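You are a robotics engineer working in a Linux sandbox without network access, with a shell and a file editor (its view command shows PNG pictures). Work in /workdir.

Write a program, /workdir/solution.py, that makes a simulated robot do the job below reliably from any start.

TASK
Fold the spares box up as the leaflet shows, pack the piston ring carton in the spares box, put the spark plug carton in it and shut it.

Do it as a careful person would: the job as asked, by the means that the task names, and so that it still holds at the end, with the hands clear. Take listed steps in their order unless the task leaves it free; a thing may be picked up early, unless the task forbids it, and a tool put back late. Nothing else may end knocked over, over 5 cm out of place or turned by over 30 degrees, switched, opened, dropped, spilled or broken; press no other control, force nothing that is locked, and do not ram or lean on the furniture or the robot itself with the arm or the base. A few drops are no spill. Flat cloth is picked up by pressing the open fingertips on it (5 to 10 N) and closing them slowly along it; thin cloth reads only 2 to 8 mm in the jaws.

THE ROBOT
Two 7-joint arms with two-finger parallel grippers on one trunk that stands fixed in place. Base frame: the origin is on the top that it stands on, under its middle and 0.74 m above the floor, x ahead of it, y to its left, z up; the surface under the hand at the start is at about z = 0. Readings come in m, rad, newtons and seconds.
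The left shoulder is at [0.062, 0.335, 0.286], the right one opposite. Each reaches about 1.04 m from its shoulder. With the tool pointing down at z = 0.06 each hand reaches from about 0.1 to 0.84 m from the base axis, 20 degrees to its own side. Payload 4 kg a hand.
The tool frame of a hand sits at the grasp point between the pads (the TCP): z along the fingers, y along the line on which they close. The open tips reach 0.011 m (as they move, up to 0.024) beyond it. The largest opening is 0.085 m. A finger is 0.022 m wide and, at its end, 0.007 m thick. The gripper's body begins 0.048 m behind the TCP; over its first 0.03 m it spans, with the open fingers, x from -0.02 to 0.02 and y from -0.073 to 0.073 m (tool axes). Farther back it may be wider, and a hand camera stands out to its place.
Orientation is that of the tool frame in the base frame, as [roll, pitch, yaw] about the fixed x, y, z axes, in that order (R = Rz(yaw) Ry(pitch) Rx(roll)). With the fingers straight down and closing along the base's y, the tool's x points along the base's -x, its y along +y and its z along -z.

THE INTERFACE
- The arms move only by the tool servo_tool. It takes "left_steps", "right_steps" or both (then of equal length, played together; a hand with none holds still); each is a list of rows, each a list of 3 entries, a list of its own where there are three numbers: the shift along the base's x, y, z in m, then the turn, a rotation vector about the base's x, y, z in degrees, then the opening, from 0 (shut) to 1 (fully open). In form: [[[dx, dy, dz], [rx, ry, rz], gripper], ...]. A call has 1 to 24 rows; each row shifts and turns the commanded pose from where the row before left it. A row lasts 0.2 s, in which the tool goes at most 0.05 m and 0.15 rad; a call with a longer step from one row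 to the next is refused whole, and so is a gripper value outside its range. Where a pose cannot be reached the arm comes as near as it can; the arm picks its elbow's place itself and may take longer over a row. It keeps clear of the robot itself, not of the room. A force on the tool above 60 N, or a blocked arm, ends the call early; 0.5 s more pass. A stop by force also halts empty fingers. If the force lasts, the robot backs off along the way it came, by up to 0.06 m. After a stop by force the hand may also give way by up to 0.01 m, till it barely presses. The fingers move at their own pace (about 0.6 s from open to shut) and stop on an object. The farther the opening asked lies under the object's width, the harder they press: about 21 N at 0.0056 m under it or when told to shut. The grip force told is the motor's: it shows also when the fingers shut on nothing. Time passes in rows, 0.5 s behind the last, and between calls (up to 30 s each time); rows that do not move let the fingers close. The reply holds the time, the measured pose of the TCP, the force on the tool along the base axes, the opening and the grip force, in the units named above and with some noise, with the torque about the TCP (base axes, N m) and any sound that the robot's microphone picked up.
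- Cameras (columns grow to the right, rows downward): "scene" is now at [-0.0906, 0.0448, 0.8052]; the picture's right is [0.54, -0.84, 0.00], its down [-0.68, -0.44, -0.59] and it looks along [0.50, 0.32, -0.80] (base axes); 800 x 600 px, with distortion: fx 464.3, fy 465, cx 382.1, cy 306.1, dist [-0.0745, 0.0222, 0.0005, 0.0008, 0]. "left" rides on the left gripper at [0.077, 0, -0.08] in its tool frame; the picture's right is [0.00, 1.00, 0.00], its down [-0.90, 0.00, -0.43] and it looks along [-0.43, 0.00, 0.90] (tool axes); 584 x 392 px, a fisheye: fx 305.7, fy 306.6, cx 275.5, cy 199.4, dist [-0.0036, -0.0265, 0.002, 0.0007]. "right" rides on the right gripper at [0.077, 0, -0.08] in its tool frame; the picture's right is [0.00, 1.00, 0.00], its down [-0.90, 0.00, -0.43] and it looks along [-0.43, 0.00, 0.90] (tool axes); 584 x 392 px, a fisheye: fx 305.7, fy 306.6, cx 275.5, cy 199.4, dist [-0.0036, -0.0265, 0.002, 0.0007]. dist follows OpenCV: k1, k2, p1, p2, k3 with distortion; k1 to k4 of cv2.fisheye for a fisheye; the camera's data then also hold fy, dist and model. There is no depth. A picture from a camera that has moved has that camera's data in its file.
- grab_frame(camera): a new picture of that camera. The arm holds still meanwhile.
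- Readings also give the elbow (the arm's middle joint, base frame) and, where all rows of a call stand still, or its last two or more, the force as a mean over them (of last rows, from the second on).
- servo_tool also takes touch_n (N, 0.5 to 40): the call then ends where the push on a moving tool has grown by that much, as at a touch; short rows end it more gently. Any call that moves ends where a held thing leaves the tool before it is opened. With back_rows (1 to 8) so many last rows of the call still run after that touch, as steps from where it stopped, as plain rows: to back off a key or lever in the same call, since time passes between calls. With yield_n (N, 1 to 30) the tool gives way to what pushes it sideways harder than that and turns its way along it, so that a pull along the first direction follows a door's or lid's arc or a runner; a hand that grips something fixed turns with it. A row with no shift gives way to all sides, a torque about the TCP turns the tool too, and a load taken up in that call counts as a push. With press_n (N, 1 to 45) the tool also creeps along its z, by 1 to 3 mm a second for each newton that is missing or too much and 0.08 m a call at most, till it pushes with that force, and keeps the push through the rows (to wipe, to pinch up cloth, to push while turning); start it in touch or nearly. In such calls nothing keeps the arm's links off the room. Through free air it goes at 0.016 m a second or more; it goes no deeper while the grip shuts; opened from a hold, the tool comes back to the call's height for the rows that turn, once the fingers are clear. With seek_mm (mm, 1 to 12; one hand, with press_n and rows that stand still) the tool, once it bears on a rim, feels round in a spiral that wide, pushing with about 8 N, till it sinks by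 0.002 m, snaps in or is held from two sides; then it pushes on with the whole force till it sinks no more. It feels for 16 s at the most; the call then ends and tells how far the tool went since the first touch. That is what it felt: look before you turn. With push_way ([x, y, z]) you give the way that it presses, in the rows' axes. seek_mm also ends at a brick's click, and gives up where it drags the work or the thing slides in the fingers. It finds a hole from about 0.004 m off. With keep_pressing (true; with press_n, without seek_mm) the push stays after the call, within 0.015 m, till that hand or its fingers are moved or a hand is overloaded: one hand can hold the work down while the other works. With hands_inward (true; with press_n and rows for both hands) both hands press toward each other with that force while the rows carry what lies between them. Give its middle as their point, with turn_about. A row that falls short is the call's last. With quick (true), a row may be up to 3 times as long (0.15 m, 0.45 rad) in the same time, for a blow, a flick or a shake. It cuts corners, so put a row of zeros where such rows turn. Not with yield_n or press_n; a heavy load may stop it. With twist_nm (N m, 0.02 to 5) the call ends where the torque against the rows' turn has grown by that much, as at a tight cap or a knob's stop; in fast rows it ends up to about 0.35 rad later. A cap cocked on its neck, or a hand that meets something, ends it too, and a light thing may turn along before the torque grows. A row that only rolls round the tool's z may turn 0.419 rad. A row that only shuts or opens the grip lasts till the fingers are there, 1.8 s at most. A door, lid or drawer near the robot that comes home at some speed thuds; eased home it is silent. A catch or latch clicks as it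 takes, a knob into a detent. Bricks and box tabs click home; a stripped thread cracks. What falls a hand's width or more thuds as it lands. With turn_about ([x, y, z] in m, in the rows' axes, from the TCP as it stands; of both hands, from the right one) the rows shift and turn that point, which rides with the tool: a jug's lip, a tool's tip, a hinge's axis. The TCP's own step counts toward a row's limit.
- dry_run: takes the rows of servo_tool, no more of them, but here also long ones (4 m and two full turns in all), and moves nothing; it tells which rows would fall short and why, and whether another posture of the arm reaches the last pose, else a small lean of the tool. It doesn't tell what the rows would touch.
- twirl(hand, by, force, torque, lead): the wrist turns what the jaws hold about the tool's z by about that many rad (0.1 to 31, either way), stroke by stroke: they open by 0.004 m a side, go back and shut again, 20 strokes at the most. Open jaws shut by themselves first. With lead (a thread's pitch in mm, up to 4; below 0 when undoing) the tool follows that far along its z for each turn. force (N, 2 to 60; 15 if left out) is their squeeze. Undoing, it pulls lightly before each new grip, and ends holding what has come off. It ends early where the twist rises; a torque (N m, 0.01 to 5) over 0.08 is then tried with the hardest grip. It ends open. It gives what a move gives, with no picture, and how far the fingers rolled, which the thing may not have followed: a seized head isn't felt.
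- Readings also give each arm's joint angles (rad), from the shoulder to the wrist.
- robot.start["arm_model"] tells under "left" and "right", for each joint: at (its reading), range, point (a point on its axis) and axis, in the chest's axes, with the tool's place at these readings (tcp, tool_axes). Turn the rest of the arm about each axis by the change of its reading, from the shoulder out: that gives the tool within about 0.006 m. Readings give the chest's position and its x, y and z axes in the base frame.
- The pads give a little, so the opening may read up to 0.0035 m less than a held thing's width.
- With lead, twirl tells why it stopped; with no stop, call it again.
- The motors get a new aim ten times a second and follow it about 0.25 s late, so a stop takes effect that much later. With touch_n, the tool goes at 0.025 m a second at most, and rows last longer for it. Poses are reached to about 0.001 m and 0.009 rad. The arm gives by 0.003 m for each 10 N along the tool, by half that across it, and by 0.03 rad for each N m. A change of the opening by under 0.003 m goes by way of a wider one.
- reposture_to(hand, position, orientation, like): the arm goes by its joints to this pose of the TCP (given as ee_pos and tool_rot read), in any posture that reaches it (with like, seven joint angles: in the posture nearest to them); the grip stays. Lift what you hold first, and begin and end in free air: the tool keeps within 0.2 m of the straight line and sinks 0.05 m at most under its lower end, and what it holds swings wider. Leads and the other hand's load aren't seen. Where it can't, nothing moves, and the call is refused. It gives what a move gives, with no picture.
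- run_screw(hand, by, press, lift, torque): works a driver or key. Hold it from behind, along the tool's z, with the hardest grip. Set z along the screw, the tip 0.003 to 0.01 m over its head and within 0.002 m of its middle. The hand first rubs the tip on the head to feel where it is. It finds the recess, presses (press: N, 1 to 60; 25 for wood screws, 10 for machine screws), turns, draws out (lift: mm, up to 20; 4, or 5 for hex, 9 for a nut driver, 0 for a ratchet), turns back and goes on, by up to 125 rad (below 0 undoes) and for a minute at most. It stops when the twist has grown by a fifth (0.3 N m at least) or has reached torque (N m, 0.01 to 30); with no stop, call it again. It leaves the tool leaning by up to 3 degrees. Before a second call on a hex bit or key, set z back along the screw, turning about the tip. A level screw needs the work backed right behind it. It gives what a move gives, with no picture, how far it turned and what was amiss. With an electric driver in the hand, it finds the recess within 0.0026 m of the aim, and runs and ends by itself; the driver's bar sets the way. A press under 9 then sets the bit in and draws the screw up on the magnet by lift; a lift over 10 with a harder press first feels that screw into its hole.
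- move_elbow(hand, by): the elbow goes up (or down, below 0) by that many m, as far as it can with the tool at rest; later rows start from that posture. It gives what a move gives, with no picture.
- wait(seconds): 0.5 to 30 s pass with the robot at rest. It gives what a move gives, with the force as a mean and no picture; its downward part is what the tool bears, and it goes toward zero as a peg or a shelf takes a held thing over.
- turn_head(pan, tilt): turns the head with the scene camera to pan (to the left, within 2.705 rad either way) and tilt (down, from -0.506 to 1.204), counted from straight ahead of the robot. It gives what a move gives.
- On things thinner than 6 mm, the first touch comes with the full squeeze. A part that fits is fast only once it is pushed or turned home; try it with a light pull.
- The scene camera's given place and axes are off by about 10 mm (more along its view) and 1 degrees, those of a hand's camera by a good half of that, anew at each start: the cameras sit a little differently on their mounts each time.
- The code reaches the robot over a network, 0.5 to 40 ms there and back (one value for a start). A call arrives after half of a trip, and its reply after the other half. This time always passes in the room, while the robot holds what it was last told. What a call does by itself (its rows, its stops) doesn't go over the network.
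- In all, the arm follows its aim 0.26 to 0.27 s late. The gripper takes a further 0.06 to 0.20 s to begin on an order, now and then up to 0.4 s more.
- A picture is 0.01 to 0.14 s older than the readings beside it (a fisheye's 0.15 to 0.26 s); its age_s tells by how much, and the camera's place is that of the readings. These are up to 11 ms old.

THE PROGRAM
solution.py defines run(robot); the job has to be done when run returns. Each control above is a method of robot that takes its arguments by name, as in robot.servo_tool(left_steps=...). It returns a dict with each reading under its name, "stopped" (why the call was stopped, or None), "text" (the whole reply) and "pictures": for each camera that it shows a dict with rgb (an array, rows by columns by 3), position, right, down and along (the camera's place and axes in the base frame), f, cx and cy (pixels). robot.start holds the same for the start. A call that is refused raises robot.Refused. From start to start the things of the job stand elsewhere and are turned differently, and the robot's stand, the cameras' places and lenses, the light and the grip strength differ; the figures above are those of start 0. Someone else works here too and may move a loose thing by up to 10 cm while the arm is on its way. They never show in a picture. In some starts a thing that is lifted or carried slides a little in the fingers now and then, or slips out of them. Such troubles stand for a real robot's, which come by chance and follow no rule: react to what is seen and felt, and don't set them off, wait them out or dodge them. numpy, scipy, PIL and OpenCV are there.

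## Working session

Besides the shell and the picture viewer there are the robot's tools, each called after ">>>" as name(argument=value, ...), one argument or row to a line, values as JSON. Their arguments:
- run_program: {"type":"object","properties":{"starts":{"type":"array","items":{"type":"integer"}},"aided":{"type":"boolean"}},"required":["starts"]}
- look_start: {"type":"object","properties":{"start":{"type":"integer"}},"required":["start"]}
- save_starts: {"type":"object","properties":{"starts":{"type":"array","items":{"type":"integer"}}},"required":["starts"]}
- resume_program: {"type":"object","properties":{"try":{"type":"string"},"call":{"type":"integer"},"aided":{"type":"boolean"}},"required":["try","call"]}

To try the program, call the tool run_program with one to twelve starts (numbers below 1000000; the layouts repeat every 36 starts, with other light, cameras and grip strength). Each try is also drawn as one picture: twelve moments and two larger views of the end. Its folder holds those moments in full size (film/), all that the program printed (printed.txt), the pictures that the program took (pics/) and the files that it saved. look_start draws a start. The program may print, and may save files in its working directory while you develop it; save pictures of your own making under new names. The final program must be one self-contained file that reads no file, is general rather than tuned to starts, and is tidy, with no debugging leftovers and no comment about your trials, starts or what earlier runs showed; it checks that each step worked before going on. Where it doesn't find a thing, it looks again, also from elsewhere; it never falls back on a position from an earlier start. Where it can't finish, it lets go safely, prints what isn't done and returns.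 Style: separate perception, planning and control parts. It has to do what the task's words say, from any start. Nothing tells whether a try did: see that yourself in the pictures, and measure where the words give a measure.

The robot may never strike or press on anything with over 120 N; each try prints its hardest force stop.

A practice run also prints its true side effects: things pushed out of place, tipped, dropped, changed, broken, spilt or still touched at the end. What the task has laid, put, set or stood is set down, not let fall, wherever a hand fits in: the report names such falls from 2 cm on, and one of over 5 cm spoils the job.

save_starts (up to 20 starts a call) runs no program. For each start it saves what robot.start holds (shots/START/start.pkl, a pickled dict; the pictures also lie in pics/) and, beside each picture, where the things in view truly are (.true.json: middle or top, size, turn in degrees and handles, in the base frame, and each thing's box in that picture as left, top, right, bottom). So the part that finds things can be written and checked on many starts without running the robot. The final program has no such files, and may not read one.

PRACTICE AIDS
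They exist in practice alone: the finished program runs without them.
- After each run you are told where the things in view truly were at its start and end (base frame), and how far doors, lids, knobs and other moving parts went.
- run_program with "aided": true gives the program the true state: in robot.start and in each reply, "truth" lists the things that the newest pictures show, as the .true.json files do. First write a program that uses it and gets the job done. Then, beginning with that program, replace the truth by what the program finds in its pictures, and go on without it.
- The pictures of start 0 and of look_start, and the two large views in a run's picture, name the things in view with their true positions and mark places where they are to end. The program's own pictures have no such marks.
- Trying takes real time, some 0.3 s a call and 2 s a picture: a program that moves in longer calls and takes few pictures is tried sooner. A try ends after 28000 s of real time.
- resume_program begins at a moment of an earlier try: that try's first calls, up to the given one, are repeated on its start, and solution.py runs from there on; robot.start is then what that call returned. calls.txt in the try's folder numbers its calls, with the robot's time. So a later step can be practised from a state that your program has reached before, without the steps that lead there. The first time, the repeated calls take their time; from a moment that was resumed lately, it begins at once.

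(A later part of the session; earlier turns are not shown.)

```bash
cd /workdir && cat src/f_watch.py src/g_job.py; cat harness.py; cat build.sh sm.sh ed.py
```

```text
# ============================================================================= keeping watch

class Watch:
    """Knows where the things are, and takes the cameras round to find out."""

    def __init__(self, robot, arms):
        self.robot = robot
        self.arms = arms
        self.mount = np.zeros(6)                # of the left hand's camera
        self.box = None                         # as it should be by now
        self.last_seen = None
        self.leaflet = None                     # looked for only if it may be in the way
        self.cartons = {}                       # where each was last seen
        self.in_view = []                       # the cartons seen at the last inspection
        self.right_away = False

    def expect(self, frame=None, angles=()):
        self.box = self.box.changed(frame, angles)

    def guesses(self):
        """The box as it should be, and as it is if the last moves came to nothing."""
        return [self.box] if self.last_seen in (None, self.box) else [self.box, self.last_seen]

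    def fly(self, hand, pose):
        if hand == RIGHT and self.right_away:
            self.right_away = False
            self.arms.fly(RIGHT, RIGHT_READY, lambda place: HIGH_WAY)
        self.arms.fly(hand, pose, clearance_over(filter(None, [*self.guesses(), self.leaflet])))

    def right_aside(self):
        if not self.right_away and norm(self.arms.aim[RIGHT].p - RIGHT_READY.p) > 0.01:
            self.fly(RIGHT, RIGHT_READY)
            self.arms.straighten(RIGHT)

    def right_well_away(self):
        if not self.right_away:
            self.arms.fly(RIGHT, RIGHT_AWAY, lambda place: HIGH_WAY)
            self.arms.straighten(RIGHT)
            self.right_away = True

    def shoot(self, camera=LEFT):
        arms, picture = self.arms, self.robot.grab_frame(camera=camera)["pictures"][camera]
        spheres = [hand_spheres(arms.measured(hand), hand == camera) for hand in SHOULDERS]
        if camera == LEFT:
            return View(picture, self.mount, np.vstack(spheres))
        spheres += [arm_spheres(hand, arms.measured(hand), arms.reading[f"{hand}_elbow"]) for hand in SHOULDERS]
        return View(picture, np.zeros(6), np.vstack(spheres))

    def look(self, frame, *lookout):
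        self.fly(LEFT, viewpoint(frame, *lookout))
        self.arms.straighten(LEFT)
        return self.shoot()

    def head_views(self):
        yield self.shoot("scene")
        for pan in (0.6, 0.0, 1.2, -0.6):
            self.robot.turn_head(pan=pan, tilt=1.0)
            yield self.shoot("scene")

    def sight_blank(self, view):
        self.box, score = search_box(view, Box(Frame(view.middle, 0)), 0.3, ALL_TURNS)
        return score > BLANK_SEEN and self.box.frame.near(TURNING_PLACE, 0.7, 180)

    def sight_leaflet(self):
        leaflet, score = max((search_leaflet(view, Frame(view.middle, 0), ALL_TURNS[::2])
                              for view in self.head_views()), key=lambda found: found[1])
        if score < LEAFLET_SEEN:
            raise Unfinished("the leaflet is not to be found")
        self.leaflet = leaflet

    def hover_over_leaflet(self):
        """Bring the open left hand over the leaflet, till it is seen right under the fingers."""
        self.right_well_away()
        for _ in range(TRIES):
            place = self.leaflet.frame
            self.arms.fly(LEFT, leaflet_grip(place, FULL_OPENING, 0.13), lambda place: HIGH_WAY)
            self.arms.straighten(LEFT)
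            self.leaflet, score = search_leaflet(self.shoot(), place, range(-30, 31, 6))
            if score < LEAFLET_SEEN:
                self.sight_leaflet()
            elif self.leaflet.frame.near(place, 0.02, 5):
                return self.leaflet.frame
        raise Unfinished("the leaflet cannot be made out")

    def measure_blank(self):
        """Three views of the blank tell both its exact place and how the hand's camera sits."""
        self.right_well_away()
        self.mount = np.zeros(6)
        views = [self.look(self.box.frame, *lookout) for lookout in BLANK_LOOKOUTS]
        box, _ = search_box(views[1], self.box, 0.12, ALL_TURNS)
        self.box = self.last_seen = fit_box(views, box, calibrate=True, reaches=(24, 16, 10, 6, 3, 2, 2))
        self.mount = views[0].mount
        return min(agreement([view], self.box) for view in views) > 0.65

    def inspect(self, panels=()):
        """Look the box over from above, to learn where it lies now and how `panels` stand."""
        views = []
        for lookout in box_lookouts(self.guesses(), panels):
            try:
                self.right_aside()
                views = views[-1:] + [self.look(self.box.frame, *lookout)]
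            except Setback:
                self.arms.withdraw()
                continue
            box = recognise(views, self.guesses(), list(panels))
            if box:
                self.box = self.last_seen = box
                self.in_view = [carton for carton in CARTONS if self.spot(carton, views[-1:])]
                return
        raise Unfinished("the box cannot be made out")

    def confirm(self):
        """Make sure, from where the left hand is, that the box still lies as it was seen."""
        views = [self.shoot()]
        box = fit_box(views, self.box, reaches=(8, 5, 3))
        if agreement(views, box) < 0.3:
            raise Setback("the box is not where it was seen")

    def spot(self, carton, views, may_lean=True):
        walls = self.box.walls() if may_lean else []
        place, score = max((search_carton(view, carton, walls) for view in views), key=lambda found: found[1])
        if score > CARTON_SEEN:
            self.cartons[carton] = place
        return score > CARTON_SEEN

    def look_over_table(self):
        self.right_well_away()
        return [self.look(TRAY_PLACE, *lookout) for lookout in TABLE_LOOKOUTS[:2]]

    def find_cartons(self, cartons=CARTONS):
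        views = self.look_over_table()
        lookouts = (NEAR_LOOKOUTS if self.leaflet else ()) + TABLE_LOOKOUTS[2:]
        for carton in cartons:
            further = ([self.look(TRAY_PLACE, *lookout)] for lookout in lookouts)
            if not (self.spot(carton, views) or any(self.spot(carton, more) for more in further)):
                raise Unfinished(f"the {carton.name} is not to be found")

    def hover_over(self, carton):
        """Bring the open left hand over the carton, till it is seen right under the fingers."""
        self.right_well_away()
        for may_lean in (True, True, True, False, False):       # glare can make a flat one seem to lean
            place = self.cartons[carton]
            if grip_leeway(carton, place) > 0:
                self.fly(LEFT, carton_grip(carton, place, 0.07, FULL_OPENING))
                view = self.shoot()
            else:
                view = self.look(Frame(place.origin, TRAY_PLACE.yaw), 0, 0, 0.2, 90)
            if not self.spot(carton, [view], may_lean):
                self.find_cartons([carton])
            if self.cartons[carton].near(place, 0.02, 180):
                return self.cartons[carton]
        raise Setback(f"the {carton.name} is not where it was seen")


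# ============================================================================= the job

class Job:
    """Goes through the leaflet's steps; looks at the outcome of each and repeats it if need be."""

    def __init__(self, robot):
        self.arms = Arms(robot)
        self.watch = Watch(robot, self.arms)
        self.folder = Folder(self.arms, self.watch)
        self.carrier = Carrier(self.arms, self.watch)
        self.leaflet_home = None                # known once the leaflet has to make way

    def stages(self):
        def fold(name, place, act, angles, slack):
            return name, partial(self.fold, name, place, act, angles, slack)

        folder = self.folder
        return [
            ("finding the blank", self.find_blank),
            ("finding the cartons", self.watch.find_cartons),
            ("getting the blank within reach", self.bring_out),
            fold("the far side", None, partial(folder.fold_far, FAR_SIDE),
                 {"far side": 85, "far back ear": -10, "far front ear": -10}, 4),
            fold("the near side", TRAY_PLACE, partial(folder.fold_near, NEAR_SIDE),
                 {"near side": 85, "near back ear": -10, "near front ear": -10}, 4),
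            fold("the near ears", TRAY_PLACE, folder.fold_near_ears, {"near back ear": 89, "near front ear": 89}, 10),
            fold("the far ears", TRAY_PLACE, folder.fold_far_ears, {"far back ear": 89, "far front ear": 89}, 10),
            fold("the front wall", TRAY_PLACE, folder.fold_front,
                 {"front wall": 90, "wall top": 81, "inner wall": 98}, 15),
            fold("the far wing", LID_PLACE, partial(folder.fold_far, FAR_WING), {"far wing": 90}, 4.5),
            fold("the near wing", LID_PLACE, partial(folder.fold_near, NEAR_WING), {"near wing": 90}, 4.5),
            fold("the lid's flap", LID_PLACE, folder.fold_flap, {"flap": 58}, 15),
            fold("the back wall", LID_PLACE, folder.raise_lid, {"back wall": 45, "lid": 10}, 15),
            *((f"packing the {carton.name}", partial(self.pack, carton)) for carton in CARTONS),
            ("shutting the lid", self.shut),
            ("tidying up", self.put_leaflet_back),
        ]

    def attempt(self, act, *arguments):
        """Whether `act` ran to its end; if not, the hands let go and withdraw."""
        try:
            act(*arguments)
        except Setback:
            self.arms.withdraw()
            return False
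        return True

    def find_blank(self):
        watch = self.watch
        for view in watch.head_views():
            if not watch.sight_blank(view):
                continue
            if lies_awkwardly(watch.box) and not watch.leaflet:
                self.set_leaflet_aside()
            if watch.measure_blank():
                return
        raise Unfinished("the blank is not to be found within reach")

    def move_leaflet(self, place):
        for _ in range(TRIES):
            if self.watch.hover_over_leaflet().near(place, 0.025, 8):
                return
            self.attempt(self.carrier.carry_leaflet, place)
        raise Unfinished("the leaflet could not be moved")

    def set_leaflet_aside(self):
        watch = self.watch
        watch.sight_leaflet()
        if gap_to(working_room(watch.box), watch.leaflet.outline()) < -0.05:
            self.leaflet_home = watch.hover_over_leaflet()
            views = [watch.look(TRAY_PLACE, *lookout) for lookout in BEYOND_LOOKOUTS]
            self.move_leaflet(leaflet_stand(watch.box, clutter_in(views, TRAY_PLACE.world((0, 0.48, 0)))))

    def put_leaflet_back(self):
        if not self.leaflet_home:
            return
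        for _ in range(TRIES):
            distance = way_to_clear(self.watch.box, Leaflet(self.leaflet_home))
            if not distance:
                self.move_leaflet(self.leaflet_home)
                return
            self.attempt(self.folder.shove, distance + 0.015)
            self.watch.inspect()
        raise Unfinished("the box could not be moved from the leaflet's place")

    def bring_out(self):
        watch = self.watch
        if not lies_awkwardly(watch.box):
            return
        way_out = route(watch.box.frame, TURNING_PLACE, LID_END)
        for _ in range(5 * TRIES):
            self.make_ready(None)
            self.attempt(self.folder.nudge, way_out)
            watch.inspect()
            if watch.box.frame.near(TURNING_PLACE, 0.04, 8):
                return
        raise Unfinished("the blank could not be brought within reach of both hands")

    def make_ready(self, place, parking=True):
        """Set aside the cartons that are in the way, and draw the box to `place` if one is asked."""
        watch = self.watch
        for _ in range(2 * TRIES):
            in_the_way = parking and cartons_in_the_way(watch.box, watch.cartons)
            if in_the_way:
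                self.attempt(self.carrier.park, in_the_way[0])
            elif place and not watch.box.frame.near(place, 0.012, 4):
                self.attempt(self.folder.draw, place)
            else:
                return
            watch.inspect()
        raise Unfinished("the working place could not be put in order")

    def fold(self, name, place, act, angles, slack):
        for tried in range(TRIES):
            self.make_ready(place)
            smooth = self.attempt(act)
            if smooth:
                self.watch.expect(angles=angles)
            self.watch.inspect(angles)
            lacking = max(angles[panel] - self.watch.box.angles[panel] for panel in leading_panels(angles))
            if lacking < slack + tried and (smooth or tried):
                return
        raise Unfinished(f"{name} would not stay folded")

    def is_packed(self, carton):
        return carton in self.watch.in_view and lies_inside(carton, self.watch.cartons[carton], self.watch.box)

    def pack(self, carton):
        for tried in range(TRIES + 2):
            smooth = self.attempt(self.carrier.pack, carton)
            self.watch.inspect()
            if self.is_packed(carton) and (smooth or tried >= TRIES - 1):
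                return
        raise Unfinished(f"the {carton.name} could not be laid in the box")

    def shut(self):
        for carton in CARTONS:
            if not self.is_packed(carton):
                self.pack(carton)
        angles = {"back wall": 88, "lid": 92}
        for _ in range(TRIES):
            if not is_tucked_in(self.watch.box):
                self.make_ready(LID_PLACE, parking=False)
            if self.attempt(self.folder.shut_lid):
                self.watch.expect(angles=angles)
            self.watch.inspect(angles)
            if is_shut(self.watch.box) and not self.watch.in_view:
                return
        raise Unfinished("the lid would not stay shut")


def run(robot):
    job = Job(robot)
    stages = job.stages()
    for index, (_, work) in enumerate(stages):
        try:
            work()
        except (Unfinished, Setback, robot.Refused) as trouble:
            job.arms.withdraw()
            print(f"Stopped, because {trouble}. Not done: {', '.join(name for name, _ in stages[index:])}.")
            return
    print("The spares box is folded, packed and shut.")
"dev harness: logging proxy + truth stubs"
import sys, inspect, pickle, time, os, glob, traceback, copy
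import numpy as np
import core
from core import *
NAMES={'far side':'right side','near side':'left side','far front ear':'right front ear','far back ear':'right back ear','near front ear':'left front ear','near back ear':'left back ear',
 'front wall':'front wall','wall top':'wall top','inner wall':'inner wall','back wall':'back wall','lid':'lid','flap':'lid flap','far wing':'right lid wing','near wing':'left lid wing'}
SHORT={'far side':'fs','near side':'ns','far front ear':'ffe','far back ear':'fbe','near front ear':'nfe','near back ear':'nbe','front wall':'fw','wall top':'wt','inner wall':'iw','back wall':'bw','lid':'lid','flap':'fl','far wing':'fwi','near wing':'nwi'}
def true_box(T,fresh,hint=-45):
    b=T['spares box']; yaw=wrap(b['yaw']-90-hint,180)+hint; R=rot_z(yaw)[:2,:2]
    P={'right side':(0,.0864),'left side':(0,-.0864),'front wall':(.0715,0),'back wall':(-.0716,0),'lid':None}
    E=[np.array(b['centre'][:2])]
    for n,p in P.items():
        if p and 'spares box '+n in fresh and 'spares box' in fresh: E.append(np.array(T['spares box '+n]['pivot'][:2])-R@p)
    ang={k:0. for k in PANELS}
    for k,n in NAMES.items():
        if 'spares box '+n in T: ang[k]=T['spares box '+n]['now']
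    return Box(Frame(np.mean(E,0),yaw),ang)
class Proxy:
    def __init__(s,robot):
        s._r=robot; s.start=robot.start; s.T={}; s.fresh=set(); s.n=0; s.job=None; s.log=open('log.txt','a',buffering=1); s.last={}; s.stage=''; s.pics=0; s.seen={}
        s.see(robot.start)
    def see(s,r):
        s.fresh=set()
        for t in r.get('truth',[]): s.T[t['name']]=t; s.fresh.add(t['name'])
    def truth(s): return true_box(s.T,s.fresh,s.job.watch.box.frame.yaw if s.job and s.job.watch.box else -45) if 'spares box' in s.T else None
    def say(s,*a): print(*a,file=s.log)
    def __getattr__(s,name):
        f=getattr(s._r,name)
        if name=='Refused': return f
        def call(**kw):
            try: r=f(**kw)
            except s._r.Refused as e: s.say('  REFUSED',name,str(e)[:200]); raise
            s.n+=1; s.see(r)
            try: s.note(name,kw,r)
            except Exception: s.say(traceback.format_exc())
            return r
        return call
    def note(s,name,kw,r):
        fr=sys._getframe(2); st=[]
        while fr:
            if fr.f_code.co_filename.endswith('core.py'): st.append(fr.f_code.co_name)
            fr=fr.f_back
        st=[x for x in st[::-1] if x not in('do','<lambda>','run','move','<listcomp>','<genexpr>','attempt','fold','shoot','look')]
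        tb=s.truth(); box=s.job.watch.box if s.job and s.job.watch.box else tb
        o=f"{s.n} {r.get('time_s',0):.0f}s {'/'.join(st[-2:])}"
        if name=='grab_frame':
            s.pics+=1; f=f"v{s.n:03d}_{kw['camera']}.pkl"
            pickle.dump(dict(pic=r['pictures'][kw['camera']],hand=kw['camera'],stage=s.stage,stack=st,reading={k:v for k,v in r.items() if k!='pictures'},
                truth=tb and (tb.frame.origin,tb.frame.yaw,tb.angles),belief=box and (box.frame.origin,box.frame.yaw,box.angles),T=copy.deepcopy(s.T),mount=s.job.watch.mount,spheres=np.vstack([hand_spheres(s.job.arms.measured(h),h==kw['camera']) for h in SHOULDERS])),open(f,'wb')); o+=' '+f
        hands=[h for h in SHOULDERS if h+'_steps' in kw] or ([h for h in SHOULDERS if np.linalg.norm(r[h+'_force'])>2] if name=='wait' else [])
        for h in hands:
            R=Rotation.from_euler('xyz',r[h+'_tool_rot']).as_matrix(); tip=np.array(r[h+'_ee_pos'])+R[:,2]*tip_reach(r[h+'_width'])
            F=np.array(r.get(h+'_mean force',r[h+'_force'])); fm=box.frame if box else Frame((0,0),0)
            o+=f" {h[0]}({','.join('%.0f'%x if abs(x)>10 else '%.1f'%x for x in fm.local(tip)*1000)})"
            if np.linalg.norm(F)>1.8: o+=f" F({','.join('%.0f'%x for x in F@fm.R)})"
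            if r[h+'_width']>0.0008: o+=f" w{r[h+'_width']*1000:.0f}"
        if hands and 'roll_front' in st:
            o+=' L(%s)'%','.join('%.0f'%x for x in np.array(r['left_force'])@box.frame.R)
        if name=='reposture_to': o+=' '+' '.join('%.2f'%x for x in r[kw['hand']+'_joint angles'])+' like '+' '.join('%.2f'%x for x in kw['like'])+' off %.1f'%(1000*norm(np.array(r[kw['hand']+'_ee_pos'])-kw['position']))
        if tb and 'spares box' in s.fresh:
            if box:
                e=box.frame.local(tb.frame.origin)*1000; y=wrap(tb.frame.yaw-box.frame.yaw)
                if np.abs(e).max()>1.5 or abs(y)>1: o+=f" box({e[0]:.0f},{e[1]:.0f},{y:.0f}d)"
            if s.T['spares box']['tilt']>1: o+=f" tilt{s.T['spares box']['tilt']}"
        if tb:
            for k,a in tb.angles.items():
                if k in SHORT and abs(a-s.last.get(k,0))>=1.5: o+=f" {SHORT[k]}={a:.0f}"; s.last[k]=a
        extra=[l for l in r['text'].split('\n') if not l.startswith(('time_s','left_','right_','chest','head','left joints','right joints'))]
        if name!='grab_frame': o+=' '+' '.join(extra)[:200]
        s.say(o)
        if name!='grab_frame':
            with open('q.txt','a') as fq: print(s.n,s.stage,*[h[0]+' '+' '.join('%.2f'%x for x in r[h+'_joint angles']) for h in SHOULDERS],file=fq)
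        for n,t in s.T.items():
            if ('carton' in n or 'leaflet' in n) and n in s.fresh:
                c=np.array(t['centre']); old=s.seen.get(n)
                if old is not None and np.linalg.norm(c-old)>0.004 and not {'bring','set_down'}&set(st): s.say('   moved',n,np.round(old,3),np.round(c,3),t['yaw'],'tilt',t.get('tilt'))
                s.seen[n]=c
def summary(p):
    tb=p.truth()
    if tb: p.say('==',p.stage,'%.0fs'%(time.time()-p.t0),' '.join(f"{SHORT[k]}={a:.0f}" for k,a in tb.angles.items() if k in SHORT and abs(a)>1.5))
def spy(p):
    def e(b):
        t=p.truth()
        if not t: return ''
        d=t.frame.local(b.frame.origin)*1000; return 'err(%.1f,%.1f,%.1fd)'%(d[0],d[1],wrap(b.frame.yaw-t.frame.yaw))
    rec=core.recognise
    def recognise(views,box,panels):
        n=p.searches; b=rec(views,box,panels); t=p.truth()
        p.say('  SEE',len(views),'search'*(p.searches-n),*(('NONE',) if b is None else (e(b),'ag%.2f'%agreement(views,b),*[f"{SHORT[k]}={b.angles[k]:.0f}/{t.angles[k] if t else 0:.0f}({agreement(views,b,[k]):.2f})" for k in panels])))
        return b
    core.recognise=recognise; p.searches=0
    for nm in('search_box','search_folds'):
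        def mk(f):
            def g(*a): p.searches+=1; return f(*a)
            return g
        setattr(core,nm,mk(getattr(core,nm)))
    fit=core.fit_box
    def fit_box(views,box,*a,**k):
        b=fit(views,box,*a,**k); who=sys._getframe(1).f_code.co_name
        if who in('confirm','measure_blank'): p.say('  FIT',who,e(b),*['ag%.2f/%d'%(agreement([v],b),len(Outline(v,b).panel)) for v in views])
        return b
    core.fit_box=fit_box
    sc=core.search_carton
    def search_carton(view,c,w):
        pl,score=sc(view,c,w); t=p.T.get(c.name); st=[f.function for f in inspect.stack(0)]
        if t:
            d=norm(pl.origin[:2]-t['centre'][:2])*1000
            if 'hover_over' in st and 'find_cartons' not in st or score>CARTON_SEEN and d>12: p.say('  CARTON',c.name[:6],'%.2f'%score,'off %.0f %.0fd'%(d,wrap(pl.yaw-t['yaw'],180)),'z%.0f tilt%s'%(pl.origin[2]*1000,t.get('tilt')) if pl.origin[2]>1e-4 or t.get('tilt',0)>3 else '')
        return pl,score
    core.search_carton=search_carton
    sl=core.search_leaflet
    def search_leaflet(*a):
        l,score=sl(*a); t=p.T.get('box leaflet')
        p.say('  LEAFLET %.3f'%score,np.round(l.frame.origin[:2],3),round(wrap(l.frame.yaw)),t and (t['centre'],t['yaw']+90,t['tilt']))
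        return l,score
    core.search_leaflet=search_leaflet
    init=core.Setback.__init__
    def told(s,*a): init(s,*a); p.say('  SETBACK',*a)
    core.Setback.__init__=told
def go(robot,until=None,hook=None):
    p=Proxy(robot); job=p.job=core.Job(p); p.t0=time.time(); first=0; saved={}; spy(p)
    key=lambda r:np.r_[r['time_s']/100,r['left_ee_pos'],r['right_ee_pos'],r['left_joint angles'],r['right_joint angles']]
    if robot.start['time_s']>0:
        best=min(((np.abs(S['key']-key(robot.start)).max(),f,S) for f in glob.glob('/workdir/runs/*/stages.pkl') for S in pickle.load(open(f,'rb')).values()),key=lambda x:x[0])
        S=best[2]; p.say('resumed',best[:2],S['next']); first=S['next']; p.n=S['n']; p.T={**S['T'],**p.T}
        job.arms.aim=S['aim']; job.arms.clicks=S['clicks']; job.watch.__dict__.update(S['watch']); job.leaflet_home=S.get('home')
    try:
        for i,(name,step) in enumerate(job.stages()):
            if i<first: continue
            p.stage=name
            if hook: hook(name,job,p)
            step(); summary(p)
            saved[i]=copy.deepcopy(dict(key=key(job.arms.reading),next=i+1,n=p.n,T=p.T,aim=job.arms.aim,clicks=job.arms.clicks,home=job.leaflet_home,
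                watch={k:v for k,v in job.watch.__dict__.items() if k not in('arms','robot')}))
            pickle.dump(saved,open('stages.pkl','wb'))
            if name==until: break
    except Exception:
        p.say('FAILED',p.stage,traceback.format_exc()[-700:]); summary(p)
#!/bin/bash
cd /workdir; cat src/a_head.py src/b_model.py src/c_perc.py src/d_control.py src/e_plan.py src/f_watch.py src/f_skills.py src/g_job.py > core.py; python3 -c "import core"
#!/bin/bash
# summary of the last run call (or run number $1)
cd /workdir; n=${1:-$(ls runs | tail -1 | cut -c1-3)}
for d in runs/${n}_*; do echo "## $d"; grep -E "^==" $d/log.txt | tail -1; grep -E "stopped in|REFUSED|short by|SETBACK|moved|searchsearch|NONE" $d/log.txt | grep -vE "changed by as much|left the tool" | cut -c1-200; grep -A14 FAILED $d/log.txt | grep -E "FAILED|Setback|Error|Unfin" | cut -c1-150; done
def sub(f,a,b):
    f='/workdir/'+f; s=open(f).read(); assert s.count(a)==1,(f,a,s.count(a)); open(f,'w').write(s.replace(a,b))
```

```bash
cd /workdir && cat src/f_skills.py
```

```text
# ============================================================================= the hands' work

class Folder:
    """The folding moves.  Each one works on the box as it was last seen."""

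    def __init__(self, arms, watch):
        self.arms = arms
        self.watch = watch

    @property
    def frame(self):
        return self.watch.box.frame

    def fly(self, hand, point, R, opening=0.0):
        self.watch.fly(hand, tip_pose(self.frame, point, R, opening))

    def hold_down(self, hand, spot, R, newtons):
        self.fly(hand, (*spot, 0.075), R)
        self.arms.lower(hand, tip_pose(self.frame, (*spot, 0.015 - tip_corners(R)[:, 2].min()), R))
        self.arms.press(hand, newtons)

    def meet_edge(self, hand, edge, outward, R, newtons):
        """Slide a fingertip over the table till it bears on a cut edge.

        Returns the pose for a given place of its leading corner, where that corner is now, and
        how far the arm gives under the load.
        """
        arms, frame = self.arms, self.frame
        corners = tip_corners(R)
        corner = corners[corners @ outward < (corners @ outward).min() + 0.001].mean(axis=0)

        def pose(point):
            return tip_pose(frame, point - corner, R)

        def felt():
            return frame.local(arms.tip(hand)) + corner

        edge, way = vec(edge[0], edge[1], 0), frame.R @ outward
        arms.move(hand, [pose(edge + outward * 0.006 + UP * 0.006)], step=0.02)
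        arms.move(hand, [pose(edge + outward * 0.006 - UP * 0.0007)], step=0.004, rest=2)
        overhanging = felt()[2] < -0.0002
        if overhanging:                         # beyond the table's edge: slide in just over it
            arms.shift(hand, UP * (0.0003 - felt()[2]), rest=2)
            arms.shift(hand, -way * 0.007, step=0.003, rest=1)
            arms.shift(hand, -way * 0.004 - UP * 0.001, step=0.003, rest=2)
        else:
            arms.shift(hand, -way * 0.011 - UP * max(0, felt()[2]), step=0.003, rest=2)
        for _ in range(3):
            load = arms.force(hand) @ way
            if load > 0.85 * newtons:
                break
            sink = 0 if overhanging else np.clip(felt()[2] - 0.0002, 0, 0.001)
            arms.shift(hand, -way * min(0.005, (newtons - load) / 1600) - UP * sink, step=0.003, rest=2)
        if arms.force(hand) @ way < 0.6 * newtons:
            raise Setback("the finger did not meet the card's edge")
        return pose, felt(), (arms.measured(hand).p - arms.aim[hand].p) @ way

    def start_crease(self, hand, fold, R):
        """Lift a flat panel by its edge, far enough that a fingertip gets under it afterwards."""
        outward, length = heading(fold.outward), fold.length
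        pose, edge, give = self.meet_edge(hand, vec(*fold.crease, 0) + outward * length, outward, R, 11)
        crease = (edge - outward * length) * (1, 1, 0)
        self.arms.move(hand, [pose(crease + outward * ((length - give) * np.cos(a) - 0.002 * np.sin(a))
                                   + UP * (length - give / 2) * np.sin(a))
                              for a in np.radians((3, 6, 9, 12, 15, 20, 25, 30, 35, 40))], rest=1)
        self.arms.move(hand, [pose(crease + outward * (length * out + 0.008) + UP * up)
                              for out, up in ((0.77, 0.62 * length), (1, 0.4 * length), (1, 0.003))], step=0.02)

    def fold_panel(self, hand, fold, camera, lean_back=0):
        """Raise a panel, press it over, hold it there and let it spring back."""
        arms, outward, length = self.arms, heading(fold.outward), fold.length
        crease = vec(*fold.crease, CARD / 2)
        if self.watch.box.angles[fold.panel] < 20:
            self.start_crease(hand, fold, attitude(camera))

        def behind(angle):
            if angle <= 65:
                point = (crease + length * slope(outward, angle) - outward * 0.004
                         - UP * np.interp(angle, (10, 60), (0.007, 0.009)))
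                return touch_pose(self.frame, point, attitude(camera), -outward)
            R = attitude(camera, fold.outward, np.interp(angle, (60, 130), (0, lean_back)))
            inward = slope(outward, angle + 90)
            point = crease + (length - 0.009) * slope(outward, angle) - inward * CARD / 2
            return touch_pose(self.frame, point, R, inward)

        start = touch_pose(self.frame, crease + outward * (length + 0.006) + UP * 0.002, attitude(camera), -outward)
        angles = [10, 15, 22, 30, 40, 50, 60, 75, *np.linspace(90, fold.overfold, 7)]
        arms.move(hand, [start] + [behind(angle) for angle in angles], rest=1)
        if fold.sink:
            arms.shift(hand, -UP * fold.sink, step=0.002)
        arms.wait(fold.seconds)
        arms.move(hand, [behind(angle) for angle in np.linspace(fold.overfold, 0.45 * fold.overfold, 6)])

    def fold_far(self, fold):
        u = fold.crease[0]
        self.fly(LEFT, (u, fold.crease[1] + fold.length + 0.018, 0.06), attitude(90))
        self.hold_down(RIGHT, (u, -0.03), holding_attitude(self.frame, (u, -0.03), self.arms.reading["left_elbow"]), 25)
        self.watch.confirm()
        self.fold_panel(LEFT, fold, 90)

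    def fold_near(self, fold):
        u = fold.crease[0]
        self.hold_down(LEFT, (u, -fold.crease[1] - 0.047), attitude(90, 90, 12), 30)
        self.fly(RIGHT, (u, fold.crease[1] - fold.length - 0.018, 0.06), attitude(90))
        self.watch.confirm()
        self.fold_panel(RIGHT, fold, 90, lean_back=25)

    def fold_flap(self):
        self.fly(LEFT, (-0.315, 0, 0.06), attitude(180))
        self.hold_down(RIGHT, (-0.16, 0), attitude(0, -30, 18), 28)
        self.watch.confirm()
        self.fold_panel(LEFT, LID_FLAP, 180)

    def nudge(self, way_out):
        """Push the flat blank a little further along `way_out` with one fingertip."""
        path, outcome = best_nudge(self.frame, way_out)
        self.watch.fly(LEFT, path[0])
        self.arms.move(LEFT, [path[1]], step=0.03)
        self.arms.lower(LEFT, path[2]._replace(p=path[2].p + UP * 0.006))
        self.watch.expect(frame=outcome)
        self.arms.move(LEFT, path[2:-2], step=0.013, rest=1)
        self.arms.move(LEFT, path[-2:], step=0.03)

    def shove(self, distance):
        """Push the shut box along v, with both open fingers on its near side."""
        R, start, frame = attitude(90), -SIDE - 0.03, self.frame
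        self.fly(LEFT, (0, start, 0.075), R, FULL_OPENING)
        self.arms.lower(LEFT, tip_pose(frame, (0, start, 0.015), R, FULL_OPENING))
        self.watch.expect(frame=frame.moved(0, distance))
        self.arms.shift(LEFT, frame.R @ (0, distance + 0.017, 0), step=0.01, rest=1)
        self.arms.shift(LEFT, frame.R @ (0, -0.015, 0.065), step=0.02)

    def draw(self, place):
        """Take the upright far side between the left fingers and slide the box to `place`."""
        R = attitude(0)
        self.fly(LEFT, (0, SIDE, 0.075), R, 0.034)
        self.watch.confirm()
        self.arms.lower(LEFT, tip_pose(self.frame, (0, SIDE, 0.022), R, 0.034))
        path = [tip_pose(passed, (0, SIDE, 0.022), R) for passed in route(self.frame, place, LID_END)]
        self.arms.move(LEFT, path[:1], rest=4)
        if self.arms.measured(LEFT).opening < 0.001:
            raise Setback("the fingers shut beside the wall")
        self.watch.expect(frame=place)
        self.arms.move(LEFT, path[1:], step=0.01, rest=2)
        self.arms.move(LEFT, [tip_pose(place, (0, SIDE, z), R, 0.034) for z in (0.022, 0.022, 0.022, 0.075)])

    def fold_ear(self, hand, side, end, camera, pitch=0):
        """Sweep an ear inward, then pinch it against its side so that it stays square."""
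        def jaws(u, inner, outer, height=0.014, lean=2):
            point = vec(0, side * SIDE, CARD / 2) + rot_x(-2 * side) @ (end * u, -side * (inner + outer) / 2, height)
            return tip_pose(self.frame, point, rot_x(-side * lean) @ attitude(camera, 0, pitch), abs(inner - outer))

        arms = self.arms
        self.watch.fly(hand, jaws(0.118, -0.05, -0.05, 0.07, 18))
        arms.move(hand, [jaws(0.118, -0.042, -0.042, 0.011, 18)], step=0.02)
        arms.move(hand, [jaws(0.118, 0.007, 0.007, 0.008, 18), jaws(0.116, 0.022, 0.022, 0.008, 18),
                         jaws(0.105, 0.028, 0.028, 0.010, 12)], step=0.01, rest=1)
        arms.move(hand, [jaws(0.105, 0.027, -0.012)], rest=3)
        arms.move(hand, [jaws(0.085, 0.030, -0.010), jaws(0.06, 0.032, -0.006), jaws(0.036, 0.028, -0.002)],
                  step=0.01, rest=1)
        arms.move(hand, [jaws(0.036, 0.028 - 0.015 * k, -0.002 + 0.001 * k) for k in (0.25, 0.5, 0.75, 1)], rest=3)
        arms.move(hand, [jaws(0.036, 0.026, -0.002, height) for height in (0.014, 0.014, 0.07)], step=0.015, rest=1)

    def open_ears(self, side):
        return [end for end, name in ((-1, "back"), (1, "front")) if self.watch.box.angles[f"{side} {name} ear"] < 80]

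    def fold_near_ears(self):
        self.hold_down(LEFT, (0, 0.043), attitude(90, 90, 18), 20)
        self.watch.confirm()
        for end in self.open_ears("near"):
            self.fold_ear(RIGHT, -1, end, 0, pitch=8 if end < 0 else 0)

    def fold_far_ears(self):
        self.fly(LEFT, (0, 0.15, 0.09), attitude(180, 90, 18))
        self.hold_down(RIGHT, (0, -0.01), attitude(0, -85, 10), 12)
        self.watch.confirm()
        for end in self.open_ears("far"):
            self.fold_ear(LEFT, 1, end, 180)
        self.fly(LEFT, (0, 0.17, 0.09), attitude(150))

    def curl_front(self):
        """Lift the front strip by its end, twice, so that both its creases begin to give."""
        R, outward, edge = attitude(0), heading(0), front_point(0, 0)
        for newtons, walls, lag, sink in ((10, (1.5, 3, 4.5, 6, 8, 10, 12, 14, 16), 0.004, 0.0005),
                                          (8, (2, 4, 6, 8, 10, 12, 14, 17, 20, 23, 26, 29, 32, 35), 0.003, 0.005)):
            pose, met, give = self.meet_edge(RIGHT, edge, outward, R, newtons)
            self.arms.move(RIGHT, [pose(met + front_point(wall, min(2 * wall, 30 + wall)) - edge
                                        - vec(np.interp(wall, (7, 25), (give, lag)), 0, min(sink, wall / 1000)))
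                                   for wall in walls], rest=1)
            half = 0.6 * walls[-1]
            self.arms.move(RIGHT, [pose(front_point(half, 2 * half) + (0.012, 0, 0.0005 - sink)),
                                   pose(vec(0.193, FRONT_LINE, 0.001 * walls[-1] - 0.005))], step=0.01)

    def front_jaws(self, point, opening, pitch=0):
        """The right hand astride the front wall, with the pad of its inner finger at `point`."""
        R = rot_y(pitch) @ attitude(90, -90, 8)
        return tip_pose(self.frame, np.asarray(point) + R[:, 1] * opening / 2, R, opening)

    def fold_front(self):
        wall, top, inner = (self.watch.box.angles[panel] for panel in ("front wall", "wall top", "inner wall"))
        self.hold_down(LEFT, (-0.04, FRONT_LINE), attitude(170, 155, 16), 22)
        self.watch.confirm()
        if top + inner > 75:
            self.gather_front()
        else:
            self.fly(RIGHT, (0.2, FRONT_LINE, 0.05), attitude(0))
            if wall + top < 25:
                self.curl_front()
            self.raise_front()
        self.watch.expect(angles=HALF_ROLLED)
        self.roll_front()
        self.click_tabs()

    def raise_front(self):
        """Push the curled strip up and over, then open the jaws astride the front wall."""
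        def behind(wall, bend, opening, pitch):
            point = front_point(wall, bend, 0.036) + CARD / 2 * slope(heading(0), wall + bend - 90)
            if wall + bend < 90:
                point[0] = front_point(wall, bend)[0]
            return self.front_jaws(point + rot_y(pitch) @ (FINGER_END, 0, 0) - (0.002, 0, 0), opening, pitch)

        # The jaws stay shut while they push sideways, as a single fingertip would curl under.
        arms = self.arms
        arms.move(RIGHT, [self.front_jaws((u, FRONT_LINE, z), 0) for u, z in ((0.202, 0.02), (0.175, 0.026))],
                  step=0.02)
        arms.move(RIGHT, [behind(*stage) for stage in (
            (20, 40, 0, 0), (30, 55, 0, 0), (40, 62, 0, 0), (55, 70, 0, 5), (70, 72, 0, 8),
            (80, 78, 0, 5), (88, 84, 0, 3))], step=0.008, rest=2)
        if norm(arms.force(RIGHT)) < 1.8:
            raise Setback("the finger did not get behind the front wall")
        arms.move(RIGHT, [behind(88, 84, opening, 3) for opening in np.linspace(0.004, 0.048, 12)]
                  + [behind(88, 88, 0.048, 10)], rest=2)

    def gather_front(self):
        """Stand a half-rolled wall up again with the outer finger, the inner one on the inner wall."""
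        def astride(wall, clear=0.0, opening=0.04):
            pitch = np.interp(wall, (50, 88), (35, 10))
            corner = front_point(wall, 0, -WALL_TOP) + CARD / 2 * slope(heading(0), wall - 90)
            return self.front_jaws(corner + rot_y(pitch) @ (-opening, 0, clear - 0.008), opening, pitch)

        self.watch.fly(RIGHT, astride(40, 0.04))
        self.arms.move(RIGHT, [astride(wall) for wall in range(40, 89, 8)], step=0.008, rest=1)

    def roll_front(self):
        """Roll the inner wall down over the ears and pinch it against the front wall."""
        def jaws(u, z, opening, pitch=0):
            return self.front_jaws((u, FRONT_LINE, z), opening, pitch)

        arms = self.arms
        arms.move(RIGHT, [jaws(0.036, 0.045, 0.04, 8), jaws(0.036, 0.035, 0.038, 5), jaws(0.036, 0.025, 0.038, 3),
                          jaws(0.037, 0.015, 0.038), jaws(0.038, 0.008, 0.037)], step=0.008, rest=1)
        arms.move(RIGHT, [jaws(0.046, 0.008, 0.028)], step=0.008, rest=4)
        for z in (0.008, 0.006, 0.005):         # the tabs scrape over the floor, and may stick on it
            arms.move(RIGHT, [jaws(0.056, z, 0.018)], step=0.008, rest=4)
            arms.move(RIGHT, [jaws(0.068, z, 0)], step=0.008, rest=4)
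            if arms.measured(RIGHT).opening < 0.012:
                break
        else:
            raise Setback("the inner wall would not go home")
        arms.move(RIGHT, [jaws(0.068, 0.003, 0)], rest=4)
        arms.move(RIGHT, [jaws(0.053, 0.006, 0.03)], rest=3)
        arms.shift(RIGHT, UP * 0.068)

    def click_tabs(self):
        """Press on the top of the front wall till both its tabs are heard to go into their slots."""
        for v in (FRONT_LINE, -0.047, 0.047):
            self.arms.move(RIGHT, [self.front_jaws((0.066, v, RIM + z), 0) for z in (0.02, 0.008)], rest=3)
            self.arms.move(RIGHT, [self.front_jaws((0.066, v, RIM - 0.006), 0)], step=0.003, rest=2)
            self.arms.shift(RIGHT, UP * 0.03)
            if self.arms.clicks >= 2:
                return
        raise Setback("the tabs did not click home")

    def swing_back_wall(self):
        """Break the back wall's crease by swinging the lid up by its far wing."""
        crease, level = vec(BACK, 0, CARD / 2), rot_y(-20) @ attitude(180)

        def on_wing(angle, opening=0.0, clear=0.0):
            point = vec(-0.196, LID_SIDE, 0.017) - level[:, 2] * clear
            return tip_pose(self.frame, crease + rot_y(angle) @ (point - crease), rot_y(angle) @ level, opening)

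        arms = self.arms
        self.watch.fly(LEFT, on_wing(0, 0.034, 0.05))
        self.hold_down(RIGHT, (0.03, -0.015), attitude(0, -10, 25), 20)
        self.watch.confirm()
        arms.move(LEFT, [on_wing(0, 0.034)], step=0.02)
        arms.move(LEFT, [on_wing(0)], rest=4)
        if arms.measured(LEFT).opening < 0.001:
            raise Setback("the fingers shut beside the wing")
        arms.move(LEFT, [on_wing(angle) for angle in (2, 5, *range(10, 56, 5), 55, 55, 48, 41, 34, 27)])
        arms.set_opening(LEFT, 0.026)
        arms.move(LEFT, [on_wing(27, 0.026, 0.05)])

    def raise_lid(self):
        """Stand the back wall up from behind and crease the lid forward on it."""
        R = attitude(180, 172, 35)

        def behind(wall, lid):
            """Wedge the finger under the lid's end, then bring it down toward the back wall."""
            if wall + lid < 55:
                point = lid_point(wall, lid, LID) + 0.02 * slope(heading(0), -55)
            else:
                point = lid_point(wall, lid, np.interp(wall + lid, (55, 75), (LID - 0.02, 0.075)))
            return touch_pose(self.frame, (point[0], 0, max(point[2], 0.021)), R, heading(0))

        arms, start = self.arms, touch_pose(self.frame, (-0.28, 0, 0.021), R, heading(0))
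        if self.watch.box.angles["back wall"] < 10:
            self.swing_back_wall()
            self.watch.expect(angles={"back wall": 17})
            self.watch.fly(LEFT, start)
        else:
            self.watch.fly(LEFT, start)
            self.hold_down(RIGHT, (0.03, -0.015), attitude(0, -10, 25), 20)
        arms.move(LEFT, [behind(wall, 0) for wall in range(10, 91, 5)]
                  + [behind(90, lid) for lid in (5, 10, 15, 20, 24)], step=0.02)
        arms.wait(8)
        arms.move(LEFT, [behind(wall, 10) for wall in (90, 80, 70, 60, 50, 42, 35)], step=0.03)
        arms.shift(LEFT, self.frame.R @ (-0.04, 0, 0))

    def on_lid(self, wall, lid, along=0.12, opening=0.0):
        """The left hand behind the box, its foremost finger on the lid."""
        R = attitude(90, 172, 33)
        finger = tip_corners(R, (opening / 2, opening / 2 + FINGER_END))
        corner = leading(finger, slope(heading(180), wall + lid + 90))
        return tip_pose(self.frame, lid_point(wall, lid, along) - corner, R, opening)

    def lower_lid(self, drop):
        """From ajar, with one left finger on the lid and the other behind the back wall."""
        ajar = self.on_lid(90, 65, 0.076, FULL_OPENING)
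        self.arms.move(LEFT, [ajar._replace(p=ajar.p - UP * drop)], step=0.004, rest=2)
        if norm(self.arms.force(LEFT)) > 15:
            raise Setback("the lid is blocked")

    def tuck_lid_in(self):
        """The left jaws bring the lid over and back the box; the right finger tucks the flap in."""
        arms, frame, on_lid = self.arms, self.frame, self.on_lid
        on_rim, tucking, back = attitude(0, -10, 25), attitude(0, -55, 9), heading(180)

        def on_flap(angle):
            u, _, z = lid_point(90, 65, LID, 0) + FLAP * slope(back, 155 + angle)
            return touch_pose(frame, (u + 0.0005, 0, max(RIM + 0.0025, z - 0.011)), tucking, back)

        self.watch.fly(LEFT, on_lid(25, 10))
        self.watch.fly(RIGHT, touch_pose(frame, (0.061, -0.012, 0.07), on_rim, back))
        arms.move(RIGHT, [touch_pose(frame, (0.061, -0.012, RIM - 0.0025), on_rim, back)], step=0.005, rest=2)
        if arms.force(RIGHT)[2] < 3:
            raise Setback("the finger did not find the front wall")
        arms.move(LEFT, [on_lid(*angles) for angles in ((40, 10), (55, 15), (70, 15), (85, 15))], step=0.02)
        arms.move(LEFT, [on_lid(90, *stage) for stage in (
            (20, 0.118, 0), (30, 0.11, 0.02), (40, 0.095, 0.05), (47, 0.08, FULL_OPENING))], step=0.01, rest=2)
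        arms.move(RIGHT, [touch_pose(frame, (0.075, -0.012, 0.06), on_rim, back),
                          touch_pose(frame, (0.11, 0, 0.07), tucking, back)])
        arms.move(LEFT, [on_lid(90, lid, 0.076, FULL_OPENING) for lid in (53, 59, 65)], step=0.01, rest=1)
        arms.move(RIGHT, [on_flap(angle) for angle in (50, 60, 70, 80, 90, 97, 103)], step=0.005, rest=2)
        self.lower_lid(0.008)
        self.lower_lid(0.016)
        self.watch.expect(angles=LID_AJAR)
        arms.move(RIGHT, [touch_pose(frame, point, tucking, back) for point in ((0.09, 0, 0.062), (0.13, 0, 0.1))],
                  step=0.015)

    def shut_lid(self):
        if is_tucked_in(self.watch.box):
            self.watch.fly(LEFT, self.on_lid(90, 65, 0.076, FULL_OPENING))
        else:
            self.tuck_lid_in()
        self.lower_lid(0.032)
        self.arms.wait(8)
        self.arms.shift(LEFT, self.frame.R @ (-0.003, 0, 0.01), step=0.003)
        self.arms.shift(LEFT, self.frame.R @ (-0.03, 0, 0.06), step=0.02)


class Carrier:
    """Picks things up and sets them down with the left hand."""

    def __init__(self, arms, watch):
        self.arms = arms
        self.watch = watch

    def holds(self, carton):
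        return abs(self.arms.measured(LEFT).opening - carton.size[1]) < 0.007

    def slide(self, carton, place, goal):
        """Put the shut fingers on a carton and draw it out of a tight corner."""
        arms, way = self.arms, goal.origin - place.origin
        path = finger_path([vec(*spot.origin[:2], 0.012) for spot in (place, goal)], azimuth_of(way),
                           azimuth_of(carton_grip(carton, place, 0, 0).R[:, 0]))
        if not path:
            raise Unfinished(f"the {carton.name} lies where no hand can get at it")
        self.watch.fly(LEFT, path[0])
        arms.move(LEFT, [path[1]], step=0.03)
        if arms.move(LEFT, [path[2]], step=0.005, touch=3):
            arms.shift(LEFT, -UP * 0.002, rest=1)
            arms.shift(LEFT, way * (1, 1, 0) + unit(way) * 0.003, step=0.004, rest=1)
            self.watch.cartons[carton] = goal
        arms.shift(LEFT, -path[0].R[:, 2] * 0.06, step=0.02)

    def pick(self, carton):
        watch, arms, opening = self.watch, self.arms, carton.size[1] + 2 * FINGER_ROOM
        place = watch.hover_over(carton)
        goal = roomy_place(carton, watch.box, watch.cartons)
        if goal is not place:
            self.slide(carton, place, goal)
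            place = watch.hover_over(carton)
        if grip_leeway(carton, place) < 0:
            raise Setback(f"the {carton.name} is still out of reach")
        watch.fly(LEFT, carton_grip(carton, place, 0.06, opening))
        if arms.move(LEFT, [carton_grip(carton, place, floor_under(place, watch.box), opening)],
                     step=0.005, rest=1, touch=6):
            arms.shift(LEFT, UP * 0.002)
        arms.set_opening(LEFT, carton.size[1] - 0.012)
        if not self.holds(carton):
            raise Setback(f"the fingers missed the {carton.name}")
        return place

    def bring(self, carton, place, hang):
        """Carry the carton to above `place`, no higher than the box and the other carton ask."""
        margin = 0.023 + hang
        clearance = clearance_over([self.watch.box], least=0.017 + margin, most=RIM + margin, margin=margin)
        above = carton_grip(carton, place, 0.032, self.arms.aim[LEFT].opening)
        self.arms.fly(LEFT, raised(above, clearance), clearance)
        if not self.holds(carton):
            raise Setback(f"the {carton.name} slipped out of the fingers")

    def set_down(self, carton, place, hang):
        arms = self.arms
        resting = carton_grip(carton, place, floor_under(place, self.watch.box), arms.aim[LEFT].opening)
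        arms.move(LEFT, [resting._replace(p=resting.p - UP * 0.006)], step=0.005, touch=4)
        if not self.holds(carton) or arms.measured(LEFT).p[2] > resting.p[2] + 0.014 + hang:
            raise Setback(f"the {carton.name} did not come to rest as it should")
        arms.set_opening(LEFT, carton.size[1] + 0.008)
        arms.shift(LEFT, UP * 0.065, step=0.02)
        self.watch.cartons[carton] = place

    def carry(self, carton, place, check):
        """Move the carton to `place`; if that goes wrong while it is held, put it back."""
        source = self.pick(carton)
        hang = source.origin[2]                 # one that was leaning hangs lower in the fingers
        try:
            self.bring(carton, place, hang)
            check()
            self.set_down(carton, place, hang)
        except Setback:
            if self.holds(carton):
                self.bring(carton, source, hang)
                self.set_down(carton, source, hang)
            raise
        if hang > 0.01:
            raise Setback(f"the {carton.name} was stood on its edge and has yet to be laid flat")

    def park(self, carton):
        watch = self.watch
        clutter = clutter_in(watch.look_over_table(), PARKING)
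        self.carry(carton, parking_place(carton, watch.box, watch.cartons, clutter), lambda: None)

    def pack(self, carton):
        self.carry(carton, self.watch.box.frame.moved(*carton.berth), self.watch.confirm)

    def carry_leaflet(self, place):
        """Take the leaflet by its upper edge, lift it just clear of the box and stand it at `place`."""
        arms, start, lift = self.arms, self.watch.leaflet.frame, UP * (self.watch.box.height() + 0.015)
        arms.move(LEFT, [leaflet_grip(start, FULL_OPENING, 0.08)])
        arms.lower(LEFT, leaflet_grip(start, FULL_OPENING))
        arms.set_opening(LEFT, 0, rest=5)
        with suppress(Setback):
            for passed in route(start, place, count=6):
                if arms.measured(LEFT).opening < 0.001:
                    break
                grip = leaflet_grip(passed)
                arms.move(LEFT, [grip._replace(p=grip.p + lift)], step=0.025, rest=1)
                self.watch.leaflet = Leaflet(passed)
        arms.shift(LEFT, -lift - UP * 0.015, step=0.005, touch=3)
        arms.set_opening(LEFT, 0.06)
        arms.shift(LEFT, -arms.aim[LEFT].R[:, 2] * 0.1)
```

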